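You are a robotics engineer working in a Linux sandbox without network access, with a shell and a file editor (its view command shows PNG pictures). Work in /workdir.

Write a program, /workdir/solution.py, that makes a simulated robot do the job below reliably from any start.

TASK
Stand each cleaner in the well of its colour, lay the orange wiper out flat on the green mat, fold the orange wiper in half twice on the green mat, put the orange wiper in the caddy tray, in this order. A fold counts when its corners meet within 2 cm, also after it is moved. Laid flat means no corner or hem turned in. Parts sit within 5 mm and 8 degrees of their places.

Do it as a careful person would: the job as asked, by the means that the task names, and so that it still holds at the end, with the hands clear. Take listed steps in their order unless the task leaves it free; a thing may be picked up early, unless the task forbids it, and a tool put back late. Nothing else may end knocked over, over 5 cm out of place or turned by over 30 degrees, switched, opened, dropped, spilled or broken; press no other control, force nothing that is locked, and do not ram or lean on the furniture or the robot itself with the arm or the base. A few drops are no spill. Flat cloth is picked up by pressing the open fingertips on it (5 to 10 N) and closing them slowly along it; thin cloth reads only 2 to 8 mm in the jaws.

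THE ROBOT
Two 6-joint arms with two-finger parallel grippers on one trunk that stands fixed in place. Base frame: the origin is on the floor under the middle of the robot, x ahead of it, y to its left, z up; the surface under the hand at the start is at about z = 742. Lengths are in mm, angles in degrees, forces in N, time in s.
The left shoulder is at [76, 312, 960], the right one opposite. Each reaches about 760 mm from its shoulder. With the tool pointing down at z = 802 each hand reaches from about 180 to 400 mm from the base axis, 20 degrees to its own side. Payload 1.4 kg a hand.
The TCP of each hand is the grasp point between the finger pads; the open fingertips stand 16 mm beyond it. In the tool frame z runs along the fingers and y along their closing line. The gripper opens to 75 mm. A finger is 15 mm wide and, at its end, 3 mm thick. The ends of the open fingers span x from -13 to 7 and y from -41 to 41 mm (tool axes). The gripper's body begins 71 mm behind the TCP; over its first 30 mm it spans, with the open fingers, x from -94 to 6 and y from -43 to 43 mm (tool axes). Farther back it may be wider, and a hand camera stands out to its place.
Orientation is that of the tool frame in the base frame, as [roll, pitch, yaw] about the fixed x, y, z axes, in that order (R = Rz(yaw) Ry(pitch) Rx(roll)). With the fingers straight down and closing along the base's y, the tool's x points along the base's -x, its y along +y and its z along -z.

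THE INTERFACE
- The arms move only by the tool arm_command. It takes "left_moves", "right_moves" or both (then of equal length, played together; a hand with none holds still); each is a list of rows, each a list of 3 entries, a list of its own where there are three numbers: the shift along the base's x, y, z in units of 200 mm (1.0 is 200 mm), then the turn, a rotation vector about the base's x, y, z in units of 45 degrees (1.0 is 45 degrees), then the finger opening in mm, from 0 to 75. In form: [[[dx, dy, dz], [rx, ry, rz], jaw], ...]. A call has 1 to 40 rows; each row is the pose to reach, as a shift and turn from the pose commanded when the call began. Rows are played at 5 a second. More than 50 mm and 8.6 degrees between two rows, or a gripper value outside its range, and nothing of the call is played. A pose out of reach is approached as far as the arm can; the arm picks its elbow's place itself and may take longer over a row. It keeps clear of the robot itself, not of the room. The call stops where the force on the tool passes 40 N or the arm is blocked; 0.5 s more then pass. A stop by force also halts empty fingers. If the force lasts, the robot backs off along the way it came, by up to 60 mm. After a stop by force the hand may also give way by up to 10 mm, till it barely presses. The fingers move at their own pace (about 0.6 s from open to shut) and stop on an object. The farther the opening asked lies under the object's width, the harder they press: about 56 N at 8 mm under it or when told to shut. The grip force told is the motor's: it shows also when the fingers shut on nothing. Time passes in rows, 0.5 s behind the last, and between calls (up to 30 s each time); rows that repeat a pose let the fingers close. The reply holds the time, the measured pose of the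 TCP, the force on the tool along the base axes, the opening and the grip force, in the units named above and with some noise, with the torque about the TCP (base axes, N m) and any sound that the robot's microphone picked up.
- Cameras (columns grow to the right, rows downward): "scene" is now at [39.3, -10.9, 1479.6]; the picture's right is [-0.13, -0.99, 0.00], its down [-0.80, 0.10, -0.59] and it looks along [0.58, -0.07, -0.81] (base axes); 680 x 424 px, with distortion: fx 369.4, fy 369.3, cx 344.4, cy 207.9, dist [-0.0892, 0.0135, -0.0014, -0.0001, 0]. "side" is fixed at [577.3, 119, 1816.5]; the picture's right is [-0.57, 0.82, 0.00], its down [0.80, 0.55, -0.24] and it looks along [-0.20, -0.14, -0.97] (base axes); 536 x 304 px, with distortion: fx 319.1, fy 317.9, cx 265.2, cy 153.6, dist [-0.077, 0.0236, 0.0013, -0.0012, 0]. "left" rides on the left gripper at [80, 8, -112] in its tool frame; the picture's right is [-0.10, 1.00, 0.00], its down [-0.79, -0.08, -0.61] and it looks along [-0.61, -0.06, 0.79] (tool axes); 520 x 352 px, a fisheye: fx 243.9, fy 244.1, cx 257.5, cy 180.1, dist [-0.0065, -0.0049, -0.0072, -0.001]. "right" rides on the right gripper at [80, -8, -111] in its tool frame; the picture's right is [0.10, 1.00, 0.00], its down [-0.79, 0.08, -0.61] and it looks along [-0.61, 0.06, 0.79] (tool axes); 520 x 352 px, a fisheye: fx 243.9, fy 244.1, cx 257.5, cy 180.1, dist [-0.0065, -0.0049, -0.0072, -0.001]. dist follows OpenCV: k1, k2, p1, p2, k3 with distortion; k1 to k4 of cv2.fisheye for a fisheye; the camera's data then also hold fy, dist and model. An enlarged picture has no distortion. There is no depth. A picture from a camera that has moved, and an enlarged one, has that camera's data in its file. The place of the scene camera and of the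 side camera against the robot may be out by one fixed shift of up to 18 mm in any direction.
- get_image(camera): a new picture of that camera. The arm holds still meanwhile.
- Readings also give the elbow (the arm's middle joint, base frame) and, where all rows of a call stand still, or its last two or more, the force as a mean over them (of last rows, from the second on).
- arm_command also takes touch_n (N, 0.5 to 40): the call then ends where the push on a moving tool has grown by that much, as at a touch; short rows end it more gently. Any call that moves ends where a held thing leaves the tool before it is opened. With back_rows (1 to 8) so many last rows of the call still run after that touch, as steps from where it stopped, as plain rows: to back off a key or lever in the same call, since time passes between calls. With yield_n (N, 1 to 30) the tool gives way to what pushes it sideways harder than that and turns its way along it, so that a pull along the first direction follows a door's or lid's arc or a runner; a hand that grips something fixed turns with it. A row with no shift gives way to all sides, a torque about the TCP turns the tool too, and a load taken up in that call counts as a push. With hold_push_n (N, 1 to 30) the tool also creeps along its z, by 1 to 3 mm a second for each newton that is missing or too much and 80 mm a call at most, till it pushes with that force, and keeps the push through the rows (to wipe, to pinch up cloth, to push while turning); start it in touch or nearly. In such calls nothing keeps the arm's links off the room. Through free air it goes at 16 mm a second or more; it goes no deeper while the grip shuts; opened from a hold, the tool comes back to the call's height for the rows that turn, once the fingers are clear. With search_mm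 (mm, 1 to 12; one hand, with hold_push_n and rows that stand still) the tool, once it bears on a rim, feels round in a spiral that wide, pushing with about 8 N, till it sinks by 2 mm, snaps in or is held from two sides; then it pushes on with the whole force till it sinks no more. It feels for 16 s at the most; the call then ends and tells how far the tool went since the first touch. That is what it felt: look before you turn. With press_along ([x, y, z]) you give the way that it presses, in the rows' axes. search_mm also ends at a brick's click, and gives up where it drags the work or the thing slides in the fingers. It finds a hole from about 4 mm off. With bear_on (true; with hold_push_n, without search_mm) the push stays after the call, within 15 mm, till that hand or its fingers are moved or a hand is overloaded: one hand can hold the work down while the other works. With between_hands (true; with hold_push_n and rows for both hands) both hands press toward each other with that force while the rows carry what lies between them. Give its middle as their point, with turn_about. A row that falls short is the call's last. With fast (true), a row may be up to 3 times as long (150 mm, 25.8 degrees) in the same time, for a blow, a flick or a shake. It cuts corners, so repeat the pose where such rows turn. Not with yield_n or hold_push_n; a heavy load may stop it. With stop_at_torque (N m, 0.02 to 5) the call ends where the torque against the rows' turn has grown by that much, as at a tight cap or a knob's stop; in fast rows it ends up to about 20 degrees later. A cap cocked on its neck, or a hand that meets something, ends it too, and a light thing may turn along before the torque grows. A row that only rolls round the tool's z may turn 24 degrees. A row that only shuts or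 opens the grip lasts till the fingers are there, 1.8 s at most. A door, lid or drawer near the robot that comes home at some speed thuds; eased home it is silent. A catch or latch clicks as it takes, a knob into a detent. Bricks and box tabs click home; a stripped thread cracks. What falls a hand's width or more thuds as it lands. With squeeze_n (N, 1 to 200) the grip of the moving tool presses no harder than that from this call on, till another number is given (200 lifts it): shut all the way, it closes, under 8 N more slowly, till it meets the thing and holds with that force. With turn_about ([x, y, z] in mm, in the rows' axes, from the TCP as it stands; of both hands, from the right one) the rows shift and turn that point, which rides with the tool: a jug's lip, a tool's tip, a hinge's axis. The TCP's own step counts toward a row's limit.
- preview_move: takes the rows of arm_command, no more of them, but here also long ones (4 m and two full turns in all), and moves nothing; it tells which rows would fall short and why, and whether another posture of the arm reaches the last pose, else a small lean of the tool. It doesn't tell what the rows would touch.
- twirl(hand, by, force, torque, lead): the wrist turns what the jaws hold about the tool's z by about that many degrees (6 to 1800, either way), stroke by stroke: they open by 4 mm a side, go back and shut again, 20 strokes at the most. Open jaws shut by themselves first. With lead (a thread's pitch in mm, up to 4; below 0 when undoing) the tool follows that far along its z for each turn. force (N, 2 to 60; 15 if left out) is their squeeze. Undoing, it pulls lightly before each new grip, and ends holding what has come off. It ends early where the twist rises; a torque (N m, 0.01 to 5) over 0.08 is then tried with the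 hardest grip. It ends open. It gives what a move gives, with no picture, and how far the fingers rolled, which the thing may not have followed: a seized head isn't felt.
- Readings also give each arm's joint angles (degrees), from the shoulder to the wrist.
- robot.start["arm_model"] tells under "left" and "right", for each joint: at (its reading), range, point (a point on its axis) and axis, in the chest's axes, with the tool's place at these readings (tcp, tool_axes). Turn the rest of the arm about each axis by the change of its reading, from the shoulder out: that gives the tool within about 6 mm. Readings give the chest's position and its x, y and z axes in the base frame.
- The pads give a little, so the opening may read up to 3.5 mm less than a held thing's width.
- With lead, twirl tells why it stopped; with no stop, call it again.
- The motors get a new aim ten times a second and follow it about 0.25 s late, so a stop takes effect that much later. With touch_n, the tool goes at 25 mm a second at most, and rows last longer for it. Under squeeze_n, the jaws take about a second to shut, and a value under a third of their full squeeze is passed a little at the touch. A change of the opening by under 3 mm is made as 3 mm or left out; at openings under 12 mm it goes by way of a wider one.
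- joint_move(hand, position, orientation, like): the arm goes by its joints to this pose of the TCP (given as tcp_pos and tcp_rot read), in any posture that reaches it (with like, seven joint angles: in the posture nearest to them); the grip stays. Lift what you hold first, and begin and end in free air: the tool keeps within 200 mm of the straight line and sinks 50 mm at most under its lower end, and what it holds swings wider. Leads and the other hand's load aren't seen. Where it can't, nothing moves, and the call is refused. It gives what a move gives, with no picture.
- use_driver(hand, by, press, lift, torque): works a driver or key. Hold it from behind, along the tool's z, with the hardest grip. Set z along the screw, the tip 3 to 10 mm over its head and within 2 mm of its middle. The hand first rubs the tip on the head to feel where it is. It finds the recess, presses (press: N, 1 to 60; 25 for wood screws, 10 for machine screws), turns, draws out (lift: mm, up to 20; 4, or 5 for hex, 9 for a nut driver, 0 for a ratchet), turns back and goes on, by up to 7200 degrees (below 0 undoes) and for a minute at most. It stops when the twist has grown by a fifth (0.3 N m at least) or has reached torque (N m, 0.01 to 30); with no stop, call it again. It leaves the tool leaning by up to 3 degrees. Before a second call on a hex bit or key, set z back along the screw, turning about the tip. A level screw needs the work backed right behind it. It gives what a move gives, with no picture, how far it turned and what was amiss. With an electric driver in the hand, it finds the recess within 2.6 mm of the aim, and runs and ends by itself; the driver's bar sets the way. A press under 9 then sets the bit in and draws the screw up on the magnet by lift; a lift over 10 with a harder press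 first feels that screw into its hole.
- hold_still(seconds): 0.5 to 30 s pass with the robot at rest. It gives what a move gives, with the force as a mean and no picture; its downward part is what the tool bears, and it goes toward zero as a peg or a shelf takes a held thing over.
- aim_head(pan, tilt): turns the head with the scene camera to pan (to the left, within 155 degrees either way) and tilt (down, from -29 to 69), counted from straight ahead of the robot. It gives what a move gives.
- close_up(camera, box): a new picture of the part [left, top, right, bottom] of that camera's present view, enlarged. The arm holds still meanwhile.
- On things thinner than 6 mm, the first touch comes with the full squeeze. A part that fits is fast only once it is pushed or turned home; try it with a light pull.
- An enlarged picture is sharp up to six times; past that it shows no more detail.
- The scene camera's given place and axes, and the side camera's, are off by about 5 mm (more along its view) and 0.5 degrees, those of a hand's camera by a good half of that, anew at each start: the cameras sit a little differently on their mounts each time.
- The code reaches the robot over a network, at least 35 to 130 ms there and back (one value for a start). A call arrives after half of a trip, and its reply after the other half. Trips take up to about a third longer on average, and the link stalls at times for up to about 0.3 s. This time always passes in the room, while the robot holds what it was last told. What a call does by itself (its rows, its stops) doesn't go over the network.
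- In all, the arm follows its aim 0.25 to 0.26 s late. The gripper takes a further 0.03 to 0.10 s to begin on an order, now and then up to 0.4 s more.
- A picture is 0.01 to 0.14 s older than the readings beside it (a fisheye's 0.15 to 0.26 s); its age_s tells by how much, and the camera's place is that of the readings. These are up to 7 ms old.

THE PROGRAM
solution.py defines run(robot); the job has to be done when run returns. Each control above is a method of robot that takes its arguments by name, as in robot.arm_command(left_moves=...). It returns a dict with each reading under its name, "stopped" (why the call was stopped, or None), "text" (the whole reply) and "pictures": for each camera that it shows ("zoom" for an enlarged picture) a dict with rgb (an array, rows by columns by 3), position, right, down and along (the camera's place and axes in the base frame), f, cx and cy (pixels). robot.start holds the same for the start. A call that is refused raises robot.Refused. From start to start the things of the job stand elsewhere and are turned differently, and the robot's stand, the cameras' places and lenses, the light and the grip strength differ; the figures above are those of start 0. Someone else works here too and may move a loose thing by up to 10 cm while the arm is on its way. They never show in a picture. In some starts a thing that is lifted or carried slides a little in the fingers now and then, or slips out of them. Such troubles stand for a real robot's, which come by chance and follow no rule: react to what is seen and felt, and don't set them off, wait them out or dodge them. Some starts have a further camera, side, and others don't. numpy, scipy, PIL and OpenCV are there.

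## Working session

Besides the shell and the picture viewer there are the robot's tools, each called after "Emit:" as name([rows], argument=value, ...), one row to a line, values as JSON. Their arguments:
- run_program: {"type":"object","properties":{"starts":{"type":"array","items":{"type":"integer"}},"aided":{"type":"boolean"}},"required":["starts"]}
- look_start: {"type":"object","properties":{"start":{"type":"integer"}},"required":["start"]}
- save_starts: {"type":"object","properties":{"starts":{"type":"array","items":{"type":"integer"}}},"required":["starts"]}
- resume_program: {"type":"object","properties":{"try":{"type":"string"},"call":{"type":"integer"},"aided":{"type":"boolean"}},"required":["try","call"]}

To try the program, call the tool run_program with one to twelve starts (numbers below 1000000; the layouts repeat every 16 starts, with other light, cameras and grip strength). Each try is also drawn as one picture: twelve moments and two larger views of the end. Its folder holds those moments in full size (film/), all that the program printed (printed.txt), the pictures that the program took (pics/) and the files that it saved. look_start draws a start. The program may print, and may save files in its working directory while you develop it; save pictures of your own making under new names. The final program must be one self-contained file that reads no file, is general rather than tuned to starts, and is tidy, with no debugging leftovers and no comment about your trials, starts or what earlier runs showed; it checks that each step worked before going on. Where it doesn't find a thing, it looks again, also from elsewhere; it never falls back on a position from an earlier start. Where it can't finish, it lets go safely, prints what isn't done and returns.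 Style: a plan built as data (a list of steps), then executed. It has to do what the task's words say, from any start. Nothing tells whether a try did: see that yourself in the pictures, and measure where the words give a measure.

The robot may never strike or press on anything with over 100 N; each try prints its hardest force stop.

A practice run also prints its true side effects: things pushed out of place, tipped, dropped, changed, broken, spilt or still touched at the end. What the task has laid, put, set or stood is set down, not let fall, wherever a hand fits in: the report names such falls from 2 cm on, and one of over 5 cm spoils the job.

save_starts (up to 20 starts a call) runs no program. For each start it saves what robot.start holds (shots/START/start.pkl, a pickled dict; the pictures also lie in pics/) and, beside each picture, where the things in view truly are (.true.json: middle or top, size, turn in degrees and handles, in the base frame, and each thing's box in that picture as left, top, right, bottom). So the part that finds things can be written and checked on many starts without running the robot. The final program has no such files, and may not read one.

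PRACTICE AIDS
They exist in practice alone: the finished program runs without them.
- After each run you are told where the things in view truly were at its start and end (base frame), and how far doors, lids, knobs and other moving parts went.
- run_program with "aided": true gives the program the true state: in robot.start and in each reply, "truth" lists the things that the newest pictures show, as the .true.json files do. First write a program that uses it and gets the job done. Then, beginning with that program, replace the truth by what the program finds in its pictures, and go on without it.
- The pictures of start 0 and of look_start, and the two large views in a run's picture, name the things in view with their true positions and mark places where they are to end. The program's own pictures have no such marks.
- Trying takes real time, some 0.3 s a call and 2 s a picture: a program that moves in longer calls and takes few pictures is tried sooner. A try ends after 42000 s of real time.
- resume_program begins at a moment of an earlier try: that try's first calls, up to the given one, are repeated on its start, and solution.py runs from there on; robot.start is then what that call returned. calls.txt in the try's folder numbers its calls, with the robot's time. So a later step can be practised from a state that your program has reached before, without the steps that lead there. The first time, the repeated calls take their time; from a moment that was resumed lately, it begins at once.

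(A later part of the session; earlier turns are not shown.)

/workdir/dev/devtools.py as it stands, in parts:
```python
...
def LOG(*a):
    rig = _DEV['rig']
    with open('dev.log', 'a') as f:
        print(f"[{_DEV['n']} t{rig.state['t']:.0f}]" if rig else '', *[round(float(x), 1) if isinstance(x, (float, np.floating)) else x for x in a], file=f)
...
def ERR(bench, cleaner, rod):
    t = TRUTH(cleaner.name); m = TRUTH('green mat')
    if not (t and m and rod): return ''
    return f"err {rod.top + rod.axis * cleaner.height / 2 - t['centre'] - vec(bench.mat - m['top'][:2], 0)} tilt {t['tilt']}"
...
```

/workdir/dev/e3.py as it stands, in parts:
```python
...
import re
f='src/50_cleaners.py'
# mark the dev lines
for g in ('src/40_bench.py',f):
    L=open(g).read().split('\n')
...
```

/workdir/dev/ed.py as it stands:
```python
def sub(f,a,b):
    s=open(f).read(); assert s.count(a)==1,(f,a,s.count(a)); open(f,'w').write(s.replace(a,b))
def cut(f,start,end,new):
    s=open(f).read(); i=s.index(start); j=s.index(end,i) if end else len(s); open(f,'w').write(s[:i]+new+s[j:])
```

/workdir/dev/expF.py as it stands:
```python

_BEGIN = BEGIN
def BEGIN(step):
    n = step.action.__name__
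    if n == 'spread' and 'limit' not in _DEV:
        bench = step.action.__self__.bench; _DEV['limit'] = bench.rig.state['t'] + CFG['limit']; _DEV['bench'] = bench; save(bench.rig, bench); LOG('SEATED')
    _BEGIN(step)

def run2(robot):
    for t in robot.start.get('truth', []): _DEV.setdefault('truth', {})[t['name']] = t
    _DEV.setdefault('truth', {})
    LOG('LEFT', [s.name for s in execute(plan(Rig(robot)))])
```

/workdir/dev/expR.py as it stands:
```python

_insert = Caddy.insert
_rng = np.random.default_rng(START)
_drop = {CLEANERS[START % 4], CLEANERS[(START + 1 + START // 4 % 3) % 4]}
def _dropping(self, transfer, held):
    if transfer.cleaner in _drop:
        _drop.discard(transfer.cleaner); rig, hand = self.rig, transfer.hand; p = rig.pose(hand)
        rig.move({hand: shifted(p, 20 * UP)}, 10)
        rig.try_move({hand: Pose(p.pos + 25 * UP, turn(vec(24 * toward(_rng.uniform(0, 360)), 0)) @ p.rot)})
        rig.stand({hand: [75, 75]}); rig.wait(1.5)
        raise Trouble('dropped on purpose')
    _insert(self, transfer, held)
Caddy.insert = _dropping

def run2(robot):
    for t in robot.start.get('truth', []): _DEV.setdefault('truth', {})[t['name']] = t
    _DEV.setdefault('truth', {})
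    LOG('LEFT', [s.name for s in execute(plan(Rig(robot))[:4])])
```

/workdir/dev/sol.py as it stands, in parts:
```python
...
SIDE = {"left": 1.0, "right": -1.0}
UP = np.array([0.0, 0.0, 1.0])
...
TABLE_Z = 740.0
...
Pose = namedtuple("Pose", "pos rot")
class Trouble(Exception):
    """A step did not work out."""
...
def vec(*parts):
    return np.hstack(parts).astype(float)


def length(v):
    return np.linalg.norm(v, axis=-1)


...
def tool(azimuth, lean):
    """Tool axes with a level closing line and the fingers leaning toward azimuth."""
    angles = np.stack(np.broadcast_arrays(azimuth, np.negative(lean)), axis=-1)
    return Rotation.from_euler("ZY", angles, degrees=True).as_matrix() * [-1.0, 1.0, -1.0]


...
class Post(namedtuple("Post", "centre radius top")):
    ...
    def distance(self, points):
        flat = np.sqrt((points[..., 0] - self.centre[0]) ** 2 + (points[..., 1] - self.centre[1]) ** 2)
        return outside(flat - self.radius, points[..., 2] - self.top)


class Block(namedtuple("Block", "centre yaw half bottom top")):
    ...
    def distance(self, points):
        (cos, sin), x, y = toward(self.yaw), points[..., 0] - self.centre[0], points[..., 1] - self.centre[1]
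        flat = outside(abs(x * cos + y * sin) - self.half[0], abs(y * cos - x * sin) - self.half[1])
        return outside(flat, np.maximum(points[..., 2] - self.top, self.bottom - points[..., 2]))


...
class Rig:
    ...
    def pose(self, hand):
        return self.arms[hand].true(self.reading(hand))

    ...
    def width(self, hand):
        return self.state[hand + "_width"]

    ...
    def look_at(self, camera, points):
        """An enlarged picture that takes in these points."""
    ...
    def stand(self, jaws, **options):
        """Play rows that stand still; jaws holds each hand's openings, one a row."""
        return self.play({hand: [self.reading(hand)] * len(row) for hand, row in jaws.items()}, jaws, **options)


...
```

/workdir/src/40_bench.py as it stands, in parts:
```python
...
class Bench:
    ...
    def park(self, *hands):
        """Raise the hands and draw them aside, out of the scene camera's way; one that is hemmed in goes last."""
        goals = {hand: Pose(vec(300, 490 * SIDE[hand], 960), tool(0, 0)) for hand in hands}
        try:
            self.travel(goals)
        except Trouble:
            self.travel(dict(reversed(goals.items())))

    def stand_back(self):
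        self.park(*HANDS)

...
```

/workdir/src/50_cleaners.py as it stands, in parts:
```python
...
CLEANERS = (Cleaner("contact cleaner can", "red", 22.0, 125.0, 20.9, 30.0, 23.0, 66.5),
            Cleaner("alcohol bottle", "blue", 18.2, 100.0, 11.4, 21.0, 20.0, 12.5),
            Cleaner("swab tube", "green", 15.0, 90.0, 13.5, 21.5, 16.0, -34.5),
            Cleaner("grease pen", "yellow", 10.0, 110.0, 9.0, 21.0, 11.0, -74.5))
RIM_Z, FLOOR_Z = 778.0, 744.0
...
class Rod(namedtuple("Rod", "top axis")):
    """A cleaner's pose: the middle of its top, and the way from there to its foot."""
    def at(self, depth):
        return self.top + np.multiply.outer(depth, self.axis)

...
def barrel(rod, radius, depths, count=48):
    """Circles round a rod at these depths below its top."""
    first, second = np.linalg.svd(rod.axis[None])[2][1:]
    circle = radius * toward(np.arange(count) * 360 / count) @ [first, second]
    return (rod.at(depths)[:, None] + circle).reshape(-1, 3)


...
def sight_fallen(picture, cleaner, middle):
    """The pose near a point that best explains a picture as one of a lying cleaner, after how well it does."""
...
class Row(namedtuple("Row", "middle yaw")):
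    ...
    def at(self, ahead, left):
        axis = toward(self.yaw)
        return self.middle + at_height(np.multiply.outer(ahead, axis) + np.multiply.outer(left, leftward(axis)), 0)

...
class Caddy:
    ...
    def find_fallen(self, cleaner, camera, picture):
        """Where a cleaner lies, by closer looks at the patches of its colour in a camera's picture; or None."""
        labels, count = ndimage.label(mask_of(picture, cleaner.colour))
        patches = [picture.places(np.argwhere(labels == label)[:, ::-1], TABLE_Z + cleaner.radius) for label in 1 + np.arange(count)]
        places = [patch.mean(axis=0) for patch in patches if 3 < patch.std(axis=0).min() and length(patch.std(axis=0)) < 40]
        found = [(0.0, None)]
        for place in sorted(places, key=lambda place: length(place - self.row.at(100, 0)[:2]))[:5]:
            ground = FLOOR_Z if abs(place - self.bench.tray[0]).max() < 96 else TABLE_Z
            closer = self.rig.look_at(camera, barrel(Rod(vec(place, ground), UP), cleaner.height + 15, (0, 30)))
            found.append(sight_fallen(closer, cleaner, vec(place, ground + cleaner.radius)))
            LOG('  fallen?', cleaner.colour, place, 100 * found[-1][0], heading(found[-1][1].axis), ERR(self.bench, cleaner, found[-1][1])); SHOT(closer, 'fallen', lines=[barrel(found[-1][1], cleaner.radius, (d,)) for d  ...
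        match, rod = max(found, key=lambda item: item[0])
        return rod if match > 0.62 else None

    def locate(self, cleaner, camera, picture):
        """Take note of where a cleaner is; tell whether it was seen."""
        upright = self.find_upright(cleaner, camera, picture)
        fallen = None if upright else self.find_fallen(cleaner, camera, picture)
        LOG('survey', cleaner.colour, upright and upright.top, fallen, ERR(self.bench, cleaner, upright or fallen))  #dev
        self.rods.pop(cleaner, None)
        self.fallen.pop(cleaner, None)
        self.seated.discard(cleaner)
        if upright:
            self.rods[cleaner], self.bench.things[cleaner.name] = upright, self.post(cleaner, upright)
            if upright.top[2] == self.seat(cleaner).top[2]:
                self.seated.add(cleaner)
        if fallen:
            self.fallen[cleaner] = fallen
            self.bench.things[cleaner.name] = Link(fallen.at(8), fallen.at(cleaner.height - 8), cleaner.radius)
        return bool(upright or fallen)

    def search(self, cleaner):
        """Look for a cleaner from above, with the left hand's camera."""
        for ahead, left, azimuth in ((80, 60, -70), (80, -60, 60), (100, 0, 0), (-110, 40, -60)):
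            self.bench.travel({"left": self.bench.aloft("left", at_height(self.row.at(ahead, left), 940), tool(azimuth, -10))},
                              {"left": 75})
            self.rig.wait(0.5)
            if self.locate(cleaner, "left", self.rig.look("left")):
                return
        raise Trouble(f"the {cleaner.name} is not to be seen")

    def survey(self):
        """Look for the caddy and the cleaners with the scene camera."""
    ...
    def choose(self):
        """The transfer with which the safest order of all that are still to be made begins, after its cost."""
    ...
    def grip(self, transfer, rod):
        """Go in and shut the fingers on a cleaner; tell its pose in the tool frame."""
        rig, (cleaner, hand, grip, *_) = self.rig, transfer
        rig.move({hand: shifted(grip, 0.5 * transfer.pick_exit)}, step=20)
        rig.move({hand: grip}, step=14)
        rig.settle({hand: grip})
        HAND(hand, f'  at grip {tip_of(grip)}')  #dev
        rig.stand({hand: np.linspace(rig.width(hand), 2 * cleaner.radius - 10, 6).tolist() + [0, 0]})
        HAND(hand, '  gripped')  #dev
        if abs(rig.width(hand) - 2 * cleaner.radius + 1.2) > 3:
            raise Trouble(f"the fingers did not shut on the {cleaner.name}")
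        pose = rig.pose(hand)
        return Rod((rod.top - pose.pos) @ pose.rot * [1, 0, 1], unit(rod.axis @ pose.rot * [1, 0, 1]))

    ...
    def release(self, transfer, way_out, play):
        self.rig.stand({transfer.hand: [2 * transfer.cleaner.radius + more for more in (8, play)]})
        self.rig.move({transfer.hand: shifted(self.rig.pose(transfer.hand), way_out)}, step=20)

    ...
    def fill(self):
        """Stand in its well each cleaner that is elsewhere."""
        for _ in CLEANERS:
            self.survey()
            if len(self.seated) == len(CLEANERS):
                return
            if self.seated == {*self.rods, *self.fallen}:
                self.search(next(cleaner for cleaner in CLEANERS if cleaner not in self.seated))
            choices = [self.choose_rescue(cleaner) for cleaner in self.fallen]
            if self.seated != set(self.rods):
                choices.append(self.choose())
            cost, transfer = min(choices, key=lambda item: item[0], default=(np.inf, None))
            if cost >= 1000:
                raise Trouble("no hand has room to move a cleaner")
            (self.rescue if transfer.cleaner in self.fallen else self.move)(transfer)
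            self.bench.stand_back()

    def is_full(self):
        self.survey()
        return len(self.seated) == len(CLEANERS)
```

```bash
cd /workdir && for s in 0 1 2 3 6 8 11 13; do echo "== $s"; grep -E "TROUBLE|fallen\?|set down|stop:|heard" runs/101_start$s/dev.log | sed -E 's/ +/ /g; s/ F \[.*//; s/ tilt 90//' | awk '{k=$3 $4 $5 $6; if(k!=p) print; p=k}' | cut -c1-125; done
```

```text
== 0
[107 t148] TROUBLE dropped on purpose
[113 t155] fallen? blue [605.4 140.6] 80.4 -48.0 err [ 2.6 -2.8 -0.8]
[114 t155] fallen? blue [487. 197.3] 81.4 -168.0 err [-71.8 16.9 -0.8]
[115 t155] fallen? blue [654.1 107.6] 84.1 -48.0 err [ 3.4 -3.2 -0.8]
[116 t155] fallen? blue [462.3 450.6] 67.2 4.0 err [-281.8 209.1 -0.8]
[119 t155] fallen? blue [605.4 140.6] 80.4 -48.0 err [ 2.6 -2.8 -0.8]
[120 t155] fallen? blue [487. 197.3] 81.1 -168.0 err [-71.8 17. -0.8]
[121 t155] fallen? blue [654.1 107.6] 84.6 -48.0 err [ 3.3 -3.1 -0.8]
[122 t155] fallen? blue [462.3 450.6] 67.2 8.0 err [-282.3 209.5 -0.8]
[134 t198] TROUBLE dropped on purpose
[139 t202] fallen? red [606.1 220.9] 91.9 -172.0 err [ 2.4 -2.4 0. ]
[140 t202] fallen? red [665.8 237.7] 82.8 -172.0 err [ 4.4 -1.7 0. ]
[141 t202] fallen? red [484.1 252. ] 59.3 -172.0 err [-42.6 -8.2 0. ]
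[142 t202] fallen? red [643.7 506.7] 54.1 -156.0 err [ 4.7 421.7 0. ]
[143 t202] fallen? red [691.1 508.2] 53.9 -160.0 err [ 4.1 424.4 0. ]
[145 t202] fallen? blue [605.3 140.6] 80.0 -48.0 err [ 2.6 -2.8 -0.8]
[146 t202] fallen? blue [487. 197.6] 80.3 -168.0 err [-71.8 16.7 -0.8]
[147 t202] fallen? blue [654. 107.6] 84.5 -48.0 err [ 3.3 -3.1 -0.8]
[148 t202] fallen? blue [462.4 450.6] 69.5 4.0 err [-280.7 209.9 -0.8]
[150 t202] fallen? red [606.1 220.9] 91.9 -172.0 err [ 2.4 -2.4 0. ]
[151 t202] fallen? red [665.8 237.7] 82.5 -172.0 err [ 4.4 -1.8 0. ]
[152 t202] fallen? red [484.2 251.9] 58.8 -172.0 err [-42.6 -8.3 0. ]
[153 t202] fallen? red [670. 508.7] 53.9 -156.0 err [ 3.7 421.4 0. ]
[155 t202] fallen? blue [605.3 140.6] 80.0 -48.0 err [ 2.6 -2.8 -0.8]
[156 t202] fallen? blue [487. 197.5] 80.0 -168.0 err [-71.8 17.2 -0.8]
[157 t202] fallen? blue [654. 107.6] 84.4 -48.0 err [ 3.3 -3.2 -0.8]
[158 t202] fallen? blue [462.4 450.6] 69.4 4.0 err [-279.6 209.7 -0.8]
[173 t278] set down [349.7 199.4 811.4] left tip [351.3 197. 811.1] az 90.9 lean -62.1 roll 1.0
[181 t287] fallen? red [606.1 220.8] 92.0 -172.0 err [ 2.4 -2.4 0. ]
[182 t287] fallen? red [665.8 237.7] 82.8 -172.0 err [ 4.4 -1.7 0. ]
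[183 t287] fallen? red [484.2 251.9] 60.4 28.0 err [44.4 13.8 0. ]
[184 t287] fallen? red [642.1 509.1] 53.1 -148.0 err [ 4.6 415.8 0. ]
[185 t287] fallen? red [690.3 508.4] 51.4 -164.0 err [ 4.7 426.1 0. ]
[226 t358] fallen? red [606.1 220.8] 87.8 -172.0 err [ 2.4 -2.4 0. ]
[227 t358] fallen? red [665.8 237.7] 83.9 -172.0 err [ 5.8 -1.5 0. ]
[228 t358] fallen? red [484.2 252. ] 59.1 -148.0 err [-37.4 -36.4 0. ]
[229 t358] fallen? red [644.5 506.9] 52.0 -148.0 err [ 4.7 414.6 0. ]
[230 t358] fallen? red [691.4 508.6] 51.6 -164.0 err [ 4.3 426.4 0. ]
[242 t402] set down [343.4 203.7 752.3] left tip [343.4 203.5 752.4] az -90.2 lean 12.3 roll 0.2
[250 t410] fallen? red [484.1 252. ] 67.4 92.0 err [ 7.2 -2.3 -4. ]
[251 t410] fallen? red [344.1 131.6] 94.1 92.0 err [1.9 1.8 0. ]
[252 t410] fallen? red [334.5 197.5] 90.7 92.0 err [2. 0.4 0. ]
[253 t410] fallen? red [670.1 508.5] 53.3 -156.0 err [263.4 484.3 -4. ]
[266 t455] set down [358.3 149.4 823.6] right tip [360.1 148. 821.7] az 170.0 lean -43.1 roll 0.3
== 1
[48 t64] TROUBLE dropped on purpose
[54 t70] fallen? blue [444. 98.3] 46.8 176.0 err [-258.1 112.2 -0.8]
[55 t70] fallen? blue [624.3 159.5] 90.8 -80.0 err [ 1.7 0.7 -0.8]
[56 t70] fallen? blue [593.9 346.7] 46.3 180.0 err [ 30.3 315.9 -0.8]
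[57 t70] fallen? blue [419.8 355.7] 61.3 -92.0 err [-208.3 190.7 -0.8]
[60 t70] fallen? blue [444. 98.2] 46.6 176.0 err [-254.8 77.7 -0.8]
[61 t70] fallen? blue [624.3 159.5] 90.7 -84.0 err [-0.2 0.6 -0.8]
[62 t70] fallen? blue [593.8 346.6] 46.1 180.0 err [ 30.2 315.8 -0.8]
[63 t70] fallen? blue [419.8 355.7] 61.5 -92.0 err [-208.3 190.7 -0.8]
[101 t148] fallen? blue [444.6 99.8] 46.5 176.0 err [-258.8 112.1 -0.8]
[102 t148] fallen? blue [624.4 159.6] 91.3 -84.0 err [-0.7 0.7 -0.8]
[103 t148] fallen? blue [593.9 346.7] 46.2 180.0 err [ 30.3 315.9 -0.8]
[104 t148] fallen? blue [419.8 355.7] 61.7 -92.0 err [-208.3 190.7 -0.8]
[116 t192] TROUBLE dropped on purpose
[122 t197] fallen? blue [444.5 99.7] 46.7 176.0 err [-258.3 112.6 -0.8]
[123 t197] fallen? blue [624.4 159.6] 90.8 -80.0 err [ 1.8 0.8 -0.8]
[124 t197] fallen? blue [593.8 346.6] 46.1 180.0 err [ 30.2 315.8 -0.8]
[125 t197] fallen? blue [419.7 355.7] 62.3 -92.0 err [-208.4 190.7 -0.8]
[127 t197] fallen? green [446.5 51.6] 48.0 92.0 err [-183.2 241.8 0. ]
[128 t197] fallen? green [ 620.6 -133.6] 92.5 68.0 err [0.6 0.6 0. ]
[129 t197] fallen? green [ 600.3 -179.4] 89.4 68.0 err [0.4 1.1 0. ]
[132 t197] fallen? blue [444.5 99.7] 46.7 176.0 err [-258.3 112.6 -0.8]
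[133 t197] fallen? blue [624.3 159.6] 90.7 -80.0 err [ 1.8 0.7 -0.8]
[134 t197] fallen? blue [593.9 346.6] 46.0 180.0 err [ 30.3 315.8 -0.8]
[135 t197] fallen? blue [419.8 355.7] 61.8 -92.0 err [-208.3 190.7 -0.8]
[137 t197] fallen? green [446.6 51.5] 48.1 92.0 err [-183.7 241.7 0. ]
[138 t197] fallen? green [ 619.1 -135.8] 92.5 68.0 err [0.3 0.4 0. ]
[139 t197] fallen? green [ 600.4 -179.4] 89.4 68.0 err [0.4 1. 0. ]
[168 t281] fallen? blue [444.5 99.7] 46.6 176.0 err [-258.8 112.5 -0.8]
[169 t281] fallen? blue [624.3 159.6] 90.5 -84.0 err [-0.2 0.6 -0.8]
[170 t281] fallen? blue [593.9 346.5] 46.5 180.0 err [ 30.3 315.7 -0.8]
[171 t281] fallen? blue [419.7 355.7] 61.9 -92.0 err [-208.3 190.7 -0.8]
[173 t281] fallen? green [446.3 51.1] 48.9 92.0 err [-183.4 241.7 0. ]
[174 t281] fallen? green [ 620.5 -133.6] 92.5 68.0 err [0.6 0.6 0. ]
[175 t281] fallen? green [ 600.3 -179.3] 89.3 68.0 err [1. 1.1 0. ]
[191 t345] set down [305.9 61.1 800.8] right tip [306.3 64.4 805.3] az -69.4 lean -49.7 roll 0.6
[199 t353] fallen? blue [444.7 99.8] 46.6 176.0 err [-258.7 112.1 -0.8]
[200 t353] fallen? blue [624.4 159.7] 90.8 -84.0 err [-0.8 0.7 -0.8]
[201 t353] fallen? blue [593.9 346.7] 46.1 180.0 err [ 30.3 315.9 -0.8]
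[202 t353] fallen? blue [419.8 355.7] 62.1 -92.0 err [-208.3 190.7 -0.8]
[232 t417] fallen? blue [444.5 99.6] 46.7 176.0 err [-258.3 112.5 -0.8]
[233 t417] fallen? blue [624.3 159.6] 90.6 -80.0 err [ 1.8 0.7 -0.8]
[234 t417] fallen? blue [593.9 346.6] 46.2 180.0 err [ 30.3 315.8 -0.8]
[235 t417] fallen? blue [419.8 355.6] 61.8 -92.0 err [-208.3 190.6 -0.8]
[239 t448] TROUBLE a move ended early: the left hand fell short
[247 t456] fallen? blue [604.5 75.1] 94.4 -80.0 err [ 0.2 1.2 -0.8]
[248 t456] fallen? blue [617.9 94. ] 92.6 -80.0 err [ 0.1 0.7 -0.8]
[249 t456] fallen? blue [601.5 135.7] 94.6 -80.0 err [ 0.5 -0.1 -0.8]
[250 t456] fallen? blue [444.6 99.8] 46.6 176.0 err [-237.7 135.6 -0.8]
[251 t456] fallen? blue [593.9 346.5] 46.3 180.0 err [ 51.3 338.7 -0.8]
[255 t456] fallen? blue [604.3 75. ] 93.9 -80.0 err [ 0.1 1.2 -0.8]
[256 t456] fallen? blue [617.8 94. ] 92.4 -80.0 err [-0. 0.7 -0.8]
[257 t456] fallen? blue [601.5 135.7] 94.6 -80.0 err [ 0.5 -0.1 -0.8]
[258 t456] fallen? blue [444.6 99.7] 46.6 176.0 err [-237.7 135.6 -0.8]
[259 t456] fallen? blue [593.8 346.6] 46.2 180.0 err [ 51.2 338.8 -0.8]
[266 t503] stop: stopped in row 19 (left hand): the held thing left the tool; the commanded pose is now the measured one
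[266 t503] text: heard: thud
[266 t503] TROUBLE a move ended early: stopped in row 19 (left hand): the held thing left the tool; the commanded pose is now
[272 t508] fallen? blue [444.5 99.7] 46.7 176.0 err [ 73.2 167.5 -4.8]
[273 t508] fallen? blue [305.3 105.1] 99.2 -100.0 err [-0.7 -0.7 -0.8]
[274 t508] fallen? blue [299.6 50.8] 99.1 -100.0 err [-0.8 -0.4 -0.8]
[275 t508] fallen? blue [593.8 346.5] 46.3 180.0 err [362.2 370.7 -4.8]
[276 t508] fallen? blue [419.8 355.7] 61.5 -92.0 err [123.7 245.7 -4.8]
[279 t508] fallen? blue [444.6 99.6] 46.6 176.0 err [ 73.2 167.4 -4.8]
[280 t508] fallen? blue [305.3 105.1] 99.2 -100.0 err [-0.7 -0.7 -0.8]
[281 t508] fallen? blue [299.6 50.7] 99.2 -100.0 err [-0.8 -0.4 -0.8]
[282 t508] fallen? blue [593.8 346.5] 46.3 180.0 err [362.2 370.7 -4.8]
[283 t508] fallen? blue [419.8 355.7] 61.7 -92.0 err [123.7 245.7 -4.8]
[296 t564] set down [308.4 104.2 809.2] left tip [308.3 101.2 810.6] az 90.0 lean -49.6 roll 0.1
== 2
[88 t120] TROUBLE dropped on purpose
[94 t124] fallen? green [499. 56.3] 59.9 180.0 err [-52.6 -0.4 0. ]
[95 t124] fallen? green [599. -34.7] 87.8 -176.0 err [-1.8 -0.9 0. ]
[96 t124] fallen? green [650.2 -30.8] 85.3 -176.0 err [-0.8 -0.8 0. ]
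[97 t124] fallen? green [ 375.3 -135. ] 52.5 -44.0 err [-217. -134.5 0. ]
[100 t124] fallen? green [499. 56.4] 59.6 180.0 err [-52.6 -0.3 0. ]
[101 t124] fallen? green [599.7 -33.1] 87.2 -176.0 err [-1.8 -0.8 0. ]
[102 t124] fallen? green [650. -30.5] 86.5 -176.0 err [-1. -0.5 0. ]
[103 t124] fallen? green [ 375.1 -134.3] 51.5 -72.0 err [-217.1 -124.3 0. ]
[137 t198] fallen? green [499. 56.3] 59.4 180.0 err [-52.5 0.1 0. ]
[138 t198] fallen? green [599. -33.7] 88.6 -176.0 err [-1.9 -0.9 0. ]
[139 t198] fallen? green [650.1 -30.5] 84.7 -176.0 err [-0.9 -0.6 0. ]
[140 t198] fallen? green [ 373.8 -136.8] 51.3 -72.0 err [-217. -123.9 0. ]
[152 t240] TROUBLE dropped on purpose
[160 t245] fallen? green [461.3 60. ] 51.6 100.0 err [-167.4 132.7 0. ]
[161 t245] fallen? green [598.6 -35.2] 88.7 -176.0 err [-1.5 -1. 0. ]
[162 t245] fallen? green [650.1 -30.6] 84.5 -176.0 err [-0.8 -0.1 0. ]
[163 t245] fallen? green [ 375.1 -135. ] 52.2 -72.0 err [-217. -123.9 0. ]
[165 t245] fallen? yellow [587.1 133.5] 95.1 -156.0 err [0.5 0.7 0. ]
[166 t245] fallen? yellow [470.5 18.7] 86.2 -160.0 err [-5.2 -1.1 0. ]
[169 t245] fallen? green [461.4 60. ] 51.6 100.0 err [-167.8 133.2 0. ]
[170 t245] fallen? green [599. -33.7] 87.8 -176.0 err [-2. -0.9 0. ]
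[171 t245] fallen? green [650.1 -30.6] 83.7 -176.0 err [-0.8 -0.6 0. ]
[172 t245] fallen? green [ 374.8 -135.3] 51.3 -72.0 err [-216.2 -124.4 0. ]
[174 t245] fallen? yellow [587.3 133.4] 95.4 -156.0 err [0.6 0.6 0. ]
[175 t245] fallen? yellow [470.4 18.8] 87.2 -160.0 err [-5.3 -1. 0. ]
[176 t245] fallen? yellow [723.3 313.1] 48.7 -96.0 err [ 71.1 316.6 0. ]
[188 t317] set down [314. 96.4 749.1] left tip [312.2 97.8 750.7] az -90.1 lean 11.8 roll -0.1
[196 t325] fallen? green [461.7 59.9] 51.8 100.0 err [-166.9 133. 0. ]
[197 t325] fallen? green [598.2 -35.7] 89.7 -176.0 err [-1.9 -1.1 0. ]
[198 t325] fallen? green [650.2 -30.6] 85.2 -176.0 err [-0.8 -0.7 0. ]
[199 t325] fallen? green [ 374.9 -135.9] 51.6 -72.0 err [-217.1 -123.9 0. ]
[200 t325] fallen? yellow [470.7 18.6] 49.9 -84.0 err [115.6 -33.2 -4. ]
[213 t378] set down [314.2 102. 750.9] left tip [316.8 103. 767.9] az -90.1 lean 35.4 roll 0.8
[221 t386] fallen? green [461.7 59.9] 51.7 100.0 err [113.6 18. -4. ]
[222 t386] fallen? green [343.4 50.4] 99.2 116.0 err [-1.1 0.9 0. ]
[223 t386] fallen? green [ 373.7 -137.2] 51.2 -72.0 err [ 64. -238.8 -4. ]
[224 t386] fallen? yellow [470.7 18.8] 49.9 -84.0 err [138.7 -39.1 -4. ]
[237 t439] set down [321.8 50.8 791.1] right tip [322.3 53.2 797.6] az -69.7 lean -42.9 roll 0.3
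[245 t447] fallen? yellow [470.7 18.6] 49.9 -84.0 err [192.6 -38.2 -4. ]
[285 t502] fallen? yellow [470.4 18.8] 49.9 -84.0 err [192.3 -37.7 -4. ]
[289 t505] fallen? yellow [470.4 18.9] 49.9 -84.0 err [192.3 -37.6 -4. ]
[291 t505] fallen? yellow [470.5 18.9] 49.9 -84.0 err [192.3 -38.1 -4. ]
[295 t513] fallen? yellow [712.8 290.8] 43.7 0.0 err [381. 223.4 -4. ]
[296 t513] fallen? yellow [740.1 287. ] 42.3 0.0 err [393.7 224.6 -4. ]
[297 t513] fallen? yellow [773.2 286.5] 43.3 -104.0 err [352. -69.5 -4. ]
[298 t513] fallen? yellow [230.2 27.5] 92.8 92.0 err [ 1.8 -7.1 0. ]
[299 t513] fallen? yellow [817.3 301.6] 43.4 -104.0 err [367.6 -51.9 -4. ]
[307 t563] TROUBLE the fingers did not shut on the grease pen
[310 t572] text: heard: thud
[316 t572] fallen? yellow [538.4 -21.9] 84.7 60.0 err [ 2.4 -2. -5. ]
[317 t572] fallen? yellow [440.5 27.8] 99.0 60.0 err [ 1.4 -0.3 -1. ]
[318 t572] fallen? yellow [408.9 -20.6] 97.7 60.0 err [ 1.8 0.6 -1. ]
[321 t572] fallen? yellow [538.5 -21.9] 84.8 60.0 err [ 2.5 -2. -5. ]
[322 t572] fallen? yellow [440.5 27.9] 98.9 60.0 err [ 1.5 -0.2 -1. ]
[323 t572] fallen? yellow [613.8 275.2] 51.1 180.0 err [256.2 292.4 -5. ]
[324 t572] fallen? yellow [408.9 -20.6] 97.6 60.0 err [ 1.8 0.6 -1. ]
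[339 t623] set down [391.6 -0.8 815.7] right tip [394.1 -1.2 814.2] az 150.1 lean -49.8 roll 0.3
== 3
[48 t65] TROUBLE dropped on purpose
[53 t71] fallen? yellow [538. 99.4] 72.4 132.0 err [-20.9 25.9 0. ]
[54 t71] fallen? yellow [437.4 60.5] 67.8 136.0 err [-26.3 27.6 0. ]
[56 t71] fallen? yellow [538. 99.4] 72.6 132.0 err [-20.9 25.9 0. ]
[57 t71] fallen? yellow [437.4 60.5] 67.9 136.0 err [-26.3 27.6 0. ]
[86 t134] fallen? yellow [538.1 99.5] 71.5 -52.0 err [ 11.2 -12.2 0. ]
[87 t134] fallen? yellow [437.5 60.7] 67.8 -52.0 err [ 14.2 -14.7 0. ]
[125 t204] fallen? yellow [538.1 99.4] 72.1 136.0 err [-21.5 25.3 0. ]
[126 t204] fallen? yellow [437.5 60.7] 68.6 -52.0 err [ 14.2 -15.4 0. ]
[137 t244] TROUBLE dropped on purpose
[146 t249] fallen? yellow [538.7 99.1] 90.3 128.0 err [-1.2 3.3 0. ]
[147 t249] fallen? yellow [570. 55.3] 92.6 128.0 err [0.1 1.5 0. ]
[148 t249] fallen? yellow [392.1 65.5] 57.0 -172.0 err [-67.9 14.4 0. ]
[151 t249] fallen? yellow [538.7 99.1] 90.1 128.0 err [-1.2 3.3 0. ]
[152 t249] fallen? yellow [570. 55.3] 93.1 128.0 err [0.1 1.5 0. ]
[153 t249] fallen? yellow [392. 65.5] 57.1 -172.0 err [-68. 14.4 0. ]
[184 t318] fallen? yellow [538.5 98.9] 93.4 128.0 err [-1.4 3.6 0. ]
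[185 t318] fallen? yellow [569.9 55.3] 96.1 128.0 err [0.1 1.4 0. ]
[186 t318] fallen? yellow [392. 65.6] 54.1 140.0 err [-54.4 52.5 0. ]
[196 t360] set down [263.1 160. 749.1] left tip [263.5 160.7 752.9] az -89.9 lean 11.9 roll -0.1
[203 t368] fallen? yellow [392. 65.6] 74.2 88.0 err [ 2.3 -3.6 -4. ]
[220 t413] set down [261.8 133.7 824.7] right tip [261.9 133.9 830.5] az -60.0 lean -48.2 roll 0.4
== 6
[79 t105] TROUBLE dropped on purpose
[84 t109] fallen? green [486.7 183.8] 90.0 -76.0 err [ 0. -0.9 0. ]
[85 t109] fallen? green [486.5 228.9] 88.4 -76.0 err [-0.3 -0.3 0. ]
[86 t109] fallen? green [436.2 154.6] 83.1 -76.0 err [-0.2 -2. 0. ]
[87 t109] fallen? green [359.5 -41.3] 49.4 -88.0 err [-143.1 -275.2 0. ]
[89 t109] fallen? green [486.8 183.5] 89.0 -76.0 err [ 0.1 -0.6 0. ]
[90 t109] fallen? green [486.5 228.9] 88.4 -76.0 err [-0.3 -0.3 0. ]
[91 t109] fallen? green [436.2 154.4] 83.2 -76.0 err [-0.1 -2.2 0. ]
[92 t109] fallen? green [357.2 -43.3] 49.5 -16.0 err [-103.5 -248.6 0. ]
[93 t109] fallen? green [332.8 -63.8] 48.8 -92.0 err [-139.8 -274.6 0. ]
[135 t187] fallen? green [487.3 181.7] 62.1 140.0 err [-28.1 4.6 0. ]
[136 t187] fallen? green [495.4 233.5] 61.6 144.0 err [-28.6 4.1 0. ]
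[137 t187] fallen? green [437.1 154.2] 60.1 140.0 err [-29.4 5.2 0. ]
[138 t187] fallen? green [358.6 -42.1] 49.4 -88.0 err [-143.1 -275.8 0. ]
[152 t228] TROUBLE dropped on purpose
[157 t232] fallen? red [604.1 216.6] 89.0 -160.0 err [-1.4 0.3 0. ]
[158 t232] fallen? red [433.2 256.2] 61.2 -160.0 err [-79.8 -27.1 0. ]
[159 t232] fallen? red [656.7 246.4] 83.9 -156.0 err [ 1.6 -1.1 0. ]
[160 t232] fallen? green [487.3 181.8] 62.0 140.0 err [-28.6 4.1 0. ]
[161 t232] fallen? green [495.5 233.3] 62.0 -76.0 err [0.2 0. 0. ]
[162 t232] fallen? green [437.3 154.3] 60.5 140.0 err [-29.3 5.4 0. ]
[163 t232] fallen? green [356.1 -43.8] 49.7 -92.0 err [-140.4 -275.2 0. ]
[165 t232] fallen? red [604.1 216.6] 89.4 -160.0 err [-1.4 0.3 0. ]
[166 t232] fallen? red [433.2 256.1] 61.5 -160.0 err [-80.6 -27.3 0. ]
[167 t232] fallen? red [656.8 246.3] 83.9 -156.0 err [ 1.7 -1.2 0. ]
[168 t232] fallen? green [487.3 181.8] 62.0 140.0 err [-28.6 4.5 0. ]
[169 t232] fallen? green [495.5 233.3] 62.1 -76.0 err [0.2 0. 0. ]
[170 t232] fallen? green [437. 154.3] 60.7 140.0 err [-29.6 5.3 0. ]
[171 t232] fallen? green [357.8 -42.7] 49.0 -16.0 err [-103.7 -248.4 0. ]
[172 t232] fallen? green [333.7 -62.8] 49.8 -92.0 err [-139.5 -274.5 0. ]
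[185 t303] set down [293.5 182.1 752.7] left tip [293.1 182.6 757.8] az -89.9 lean 18.0 roll -0.0
[193 t310] fallen? red [433.1 256.2] 67.0 -160.0 err [256.6 4.9 -4. ]
[194 t310] fallen? red [298.9 139.7] 96.0 92.0 err [0.3 1.8 0. ]
[195 t310] fallen? red [287.6 205.8] 93.7 92.0 err [0.2 0.7 0. ]
[196 t310] fallen? green [487.4 181.6] 61.5 140.0 err [-28. 4.5 0. ]
[197 t310] fallen? green [495.5 233.3] 61.8 144.0 err [-28.5 3.9 0. ]
[198 t310] fallen? green [437.1 154.3] 60.6 140.0 err [-29.5 5.3 0. ]
[199 t310] fallen? green [357.1 -43.4] 49.3 -16.0 err [-103.7 -248.1 0. ]
[217 t365] set down [280.9 211.3 823.6] right tip [278.3 212.2 824.4] az -50.0 lean -42.9 roll -0.1
[225 t373] fallen? green [487.4 181.7] 62.1 140.0 err [-28. 4.6 0. ]
[226 t373] fallen? green [495.3 233.6] 61.7 144.0 err [-29.2 4. 0. ]
[227 t373] fallen? green [437.1 154.2] 60.5 140.0 err [-29.5 5.3 0. ]
[228 t373] fallen? green [356.9 -43.4] 49.9 -88.0 err [-143.3 -275.5 0. ]
[257 t432] fallen? green [487.3 181.8] 62.9 140.0 err [-28.7 5. 0. ]
[258 t432] fallen? green [495.4 233.3] 62.9 -164.0 err [-40.4 23.2 0. ]
[259 t432] fallen? green [437. 154.2] 62.9 140.0 err [-30.9 6. 0. ]
[260 t432] fallen? green [359.3 -41.5] 48.9 -16.0 err [-107.9 -247.1 0. ]
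[264 t463] TROUBLE the fingers did not shut on the swab tube
[270 t468] fallen? green [511.8 234.1] 92.6 -80.0 err [0.1 0.3 0. ]
[271 t468] fallen? green [437.2 154.2] 86.1 -80.0 err [-0.5 -2. 0. ]
[272 t468] fallen? green [356.6 -43.6] 49.0 -16.0 err [-128.6 -252.3 0. ]
[275 t468] fallen? green [511.7 234. ] 92.4 -80.0 err [0. 0.2 0. ]
[276 t468] fallen? green [437.3 154.4] 85.9 -80.0 err [-0.9 -2.3 0. ]
[288 t515] set down [299.4 205.9 802.5] left tip [300. 204.3 803.5] az 90.7 lean -61.7 roll 0.5
== 8
[50 t69] TROUBLE dropped on purpose
[56 t73] fallen? yellow [588.5 323.5] 96.6 -152.0 err [-4.8 -0.3 0. ]
[57 t73] fallen? yellow [436.8 174.7] 81.1 28.0 err [31.8 21.2 0. ]
[58 t73] fallen? yellow [636.1 348.4] 96.5 -152.0 err [-2.4 1.2 0. ]
[61 t73] fallen? yellow [588.4 323.5] 96.5 -152.0 err [-4.9 -0.3 0. ]
[62 t73] fallen? yellow [436.7 174.6] 81.2 24.0 err [31.7 17.9 0. ]
[63 t73] fallen? yellow [636. 348.2] 96.6 -152.0 err [-3. 0.7 0. ]
[93 t133] fallen? yellow [588.5 323.5] 96.6 -152.0 err [-4.8 -0.3 0. ]
[94 t133] fallen? yellow [436.7 174.6] 81.8 28.0 err [30.9 21.1 0. ]
[95 t133] fallen? yellow [635.9 348.3] 96.6 -152.0 err [-3. 0.8 0. ]
[134 t198] fallen? yellow [588.5 323.5] 96.5 -152.0 err [-4.8 -0.3 0. ]
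[135 t198] fallen? yellow [436.7 174.8] 81.0 28.0 err [31.7 21.3 0. ]
[136 t198] fallen? yellow [635.9 348.3] 96.5 -152.0 err [-3. 0.8 0. ]
[148 t235] TROUBLE dropped on purpose
[155 t241] fallen? yellow [588.5 323.5] 96.6 -152.0 err [-4.8 -0.3 0. ]
[156 t241] fallen? yellow [436.7 174.7] 82.1 28.0 err [31.7 21.2 0. ]
[157 t241] fallen? yellow [636. 348.2] 96.4 -152.0 err [-3. 0.7 0. ]
[160 t241] fallen? yellow [588.5 323.5] 96.5 -152.0 err [-4.8 -0.3 0. ]
[161 t241] fallen? yellow [436.7 174.7] 81.8 28.0 err [31.7 21.2 0. ]
[162 t241] fallen? yellow [636.1 348.5] 96.3 -152.0 err [-2.9 1. 0. ]
[193 t305] fallen? yellow [588.4 323.5] 96.7 -152.0 err [-4.9 -0.3 0. ]
[194 t305] fallen? yellow [436.7 174.7] 81.7 28.0 err [31.8 21.2 0. ]
[195 t305] fallen? yellow [635.9 348.3] 96.4 -152.0 err [-3. 0.8 0. ]
[205 t343] set down [288.8 238.2 749.3] left tip [287.8 238.4 749.8] az 89.7 lean 17.9 roll 10.2
[213 t351] fallen? yellow [436.7 174.9] 49.6 -88.0 err [116.6 -47. -4. ]
[214 t351] fallen? yellow [275.9 239.3] 92.8 -88.0 err [-2.6 -0.6 0. ]
[215 t351] fallen? yellow [275.8 294. ] 92.6 -92.0 err [-3.1 -2.6 0. ]
[228 t397] set down [295.5 267.1 793.7] left tip [295.8 269.3 813.8] az 88.8 lean -45.3 roll -1.2
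== 11
[48 t64] TROUBLE dropped on purpose
[53 t69] fallen? yellow [597.5 333.8] 86.6 -36.0 err [16. -9.5 0. ]
[54 t69] fallen? yellow [441.7 213.6] 48.9 -92.0 err [-202.3 -87.9 0. ]
[55 t69] fallen? yellow [637.7 305.9] 89.7 -36.0 err [15.5 -8.4 0. ]
[56 t69] fallen? yellow [743.2 934.8] 57.4 -128.0 err [139.6 597.1 0. ]
[58 t69] fallen? yellow [597.5 333.8] 86.7 -36.0 err [16. -9.5 0. ]
[59 t69] fallen? yellow [441.7 213.6] 48.9 -92.0 err [-202.2 -87.9 0. ]
[60 t69] fallen? yellow [637.6 305.8] 88.9 -36.0 err [15.3 -8.9 0. ]
[99 t135] fallen? yellow [597.4 333.8] 86.3 -36.0 err [15.9 -9.5 0. ]
[100 t135] fallen? yellow [441.7 213.6] 48.8 -92.0 err [-202.3 -87.9 0. ]
[101 t135] fallen? yellow [637.7 305.9] 89.6 -36.0 err [15.5 -8.4 0. ]
[102 t135] fallen? yellow [717.3 901.7] 55.8 52.0 err [136.1 592.5 0. ]
[132 t192] fallen? yellow [597.1 334.3] 94.2 144.0 err [0.1 1.4 0. ]
[133 t192] fallen? yellow [441.7 213.6] 48.8 -92.0 err [-202.2 -87.9 0. ]
[134 t192] fallen? yellow [638.8 301.5] 95.6 144.0 err [1.5 0.9 0. ]
[135 t192] fallen? yellow [741.2 933. ] 60.1 -128.0 err [125.4 579. 0. ]
[146 t227] TROUBLE dropped on purpose
[152 t232] fallen? green [442.1 242.8] 73.7 -52.0 err [ 2.8 -7. 0. ]
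[153 t232] fallen? green [434.7 265.5] 74.4 -120.0 err [-43. -9.7 0. ]
[154 t232] fallen? green [558.9 162.4] 87.0 -44.0 err [ 0.4 -0.9 0. ]
[155 t232] fallen? green [607.9 129.3] 90.1 -44.0 err [ 1.5 -1.1 0. ]
[156 t232] fallen? green [591.6 118.4] 89.3 -44.0 err [ 1.1 -0.8 0. ]
[158 t232] fallen? yellow [597.1 334.3] 94.2 144.0 err [-0. 1.9 0. ]
[159 t232] fallen? yellow [441.7 213.6] 48.8 -92.0 err [-202.3 -87.9 0. ]
[160 t232] fallen? yellow [638.8 301.5] 95.5 144.0 err [1.5 0.9 0. ]
[161 t232] fallen? yellow [744.4 936. ] 55.6 52.0 err [137.3 593.7 0. ]
[164 t232] fallen? green [434.9 265.5] 72.4 -120.0 err [-43.4 -9.9 0. ]
[165 t232] fallen? green [442. 242.8] 73.9 -52.0 err [ 2.6 -7.1 0. ]
[166 t232] fallen? green [559. 162.3] 87.1 -44.0 err [ 0.5 -0.9 0. ]
[167 t232] fallen? green [607.9 129.2] 89.8 -44.0 err [ 1.5 -1.1 0. ]
[168 t232] fallen? green [591.5 118.4] 89.1 -44.0 err [ 1.1 -0.8 0. ]
[170 t232] fallen? yellow [597.1 334.3] 94.2 144.0 err [-0. 1.9 0. ]
[171 t232] fallen? yellow [441.7 213.6] 48.8 -92.0 err [-202.3 -87.9 0. ]
[172 t232] fallen? yellow [638.8 301.5] 95.5 144.0 err [1.5 0.9 0. ]
[183 t305] set down [300.3 301.3 802.5] left tip [300. 300.4 794. ] az 90.9 lean -60.9 roll 0.7
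[193 t313] fallen? yellow [597.1 334.3] 94.2 144.0 err [-0. 1.9 0. ]
[194 t313] fallen? yellow [441.8 213.5] 48.6 -92.0 err [-202.1 -88. 0. ]
[195 t313] fallen? yellow [638.7 301.4] 95.7 144.0 err [1.4 0.8 0. ]
[196 t313] fallen? yellow [718.2 903.1] 56.0 -128.0 err [128.3 582.2 0. ]
[197 t313] fallen? yellow [742.3 933.5] 56.3 -128.0 err [129.1 583.4 0. ]
[229 t372] fallen? yellow [597.1 334.3] 94.2 144.0 err [0.1 1.4 0. ]
[230 t372] fallen? yellow [441.8 214. ] 48.3 -92.0 err [-202.1 -87.5 0. ]
[231 t372] fallen? yellow [638.8 301.5] 95.5 144.0 err [1.5 0.9 0. ]
[242 t409] set down [294.9 277.6 749.1] left tip [295.1 277.2 755. ] az 90.0 lean 12.0 roll 0.2
[250 t416] fallen? yellow [441.8 214. ] 81.8 -92.0 err [ 1.6 4.7 -4. ]
[251 t416] fallen? yellow [300.4 261.6] 94.4 -88.0 err [ 0.2 -1.2 0. ]
[252 t416] fallen? yellow [300.2 316.5] 95.1 -88.0 err [ 0.5 -0.4 0. ]
[263 t455] set down [301.1 246.5 825.5] left tip [302.9 244.4 816.2] az 91.4 lean -62.0 roll 1.1
== 13
[80 t108] TROUBLE dropped on purpose
```

```bash
cd /workdir && cat > dev/e4.py <<'EOF'
from ed import *
f='src/50_cleaners.py'
cut(f,'''        found = [(0.0, None)]
        for place in sorted(places''','''    def locate(self''','''        best = 0.8, None
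        for place in sorted(places, key=lambda place: length(place - self.row.at(100, 0)[:2]))[:5]:
            ground = FLOOR_Z if abs(place - self.bench.tray[0]).max() < 96 else TABLE_Z
            closer = self.rig.look_at(camera, barrel(Rod(vec(place, ground), UP), cleaner.height + 15, (0, 30)))
            match, rod = sight_fallen(closer, cleaner, vec(place, ground + cleaner.radius))
            if match > best[0] and self.bench.things["wells"].distance(rod.at(vec(10, 45, 80))).min() > 0:
                best = match, rod
        LOG('  fallen?', cleaner.colour, 100 * best[0], ERR(self.bench, cleaner, best[1]))  #dev
        return best[1]

''')
sub(f,'''                return
        raise Trouble(f"the {cleaner.name} is not to be seen")
''','''                return
''')
sub(f,'''            raise Trouble(f"the fingers did not shut on''','''            self.release(transfer, transfer.pick_exit, 20)
            raise Trouble(f"the fingers did not shut on''')
sub(f,'''        self.rig.stand({transfer.hand: [2 * transfer.cleaner.radius + more for more in (8, play)]})''','''        width = max(2 * transfer.cleaner.radius, self.rig.width(transfer.hand))
        self.rig.stand({transfer.hand: np.minimum(width + vec(8, play), 75)})''')
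cut(f,'''            if self.seated == {*self.rods''','''    def is_full''','''            cost, transfer = self.choose() if self.seated != set(self.rods) else (np.inf, None)
            if cost >= 1000:
                for cleaner in set(CLEANERS) - {*self.rods, *self.fallen}:
                    self.search(cleaner)
                choices = [self.choose()] if self.seated != set(self.rods) else []
                cost, transfer = min([(np.inf, None), *choices, *map(self.choose_rescue, self.fallen)], key=lambda item: item[0])
            if cost >= 1000:
                raise Trouble("a cleaner is not to be seen, or no hand has room to take it")
            (self.rescue if transfer.cleaner in self.fallen else self.move)(transfer)
            self.bench.stand_back()

''')
sub('src/40_bench.py','''        goals = {hand: Pose(vec(300, 490 * SIDE[hand], 960), tool(0, 0)) for hand in hands}
''','''        goals = {hand: Pose(vec(300, 490 * SIDE[hand], 960), tool(0, 0)) for hand in hands}
        goals = {hand: goal for hand, goal in goals.items() if length(goal.pos - self.rig.pose(hand).pos) > 15}
''')
EOF
PYTHONPATH=dev python dev/e4.py && echo "CFG.update(limit=1700)" >> dev/devtools.py && ./build.sh dev/devtools.py dev/setup.py dev/expF.py && cd /tmp/dry && timeout 500 python k.py fold1 2>&1 | tail -3; cd /workdir
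```

```text
   fold1 31 s cpu 2 room/clear/gap/limb/tilt [  1  22  66  11 -25] l[389 -24 786]    
(410, -145)
   fold1 30 s cpu 2 room/clear/gap/limb/tilt [  9  26  85  28 -25]     
```

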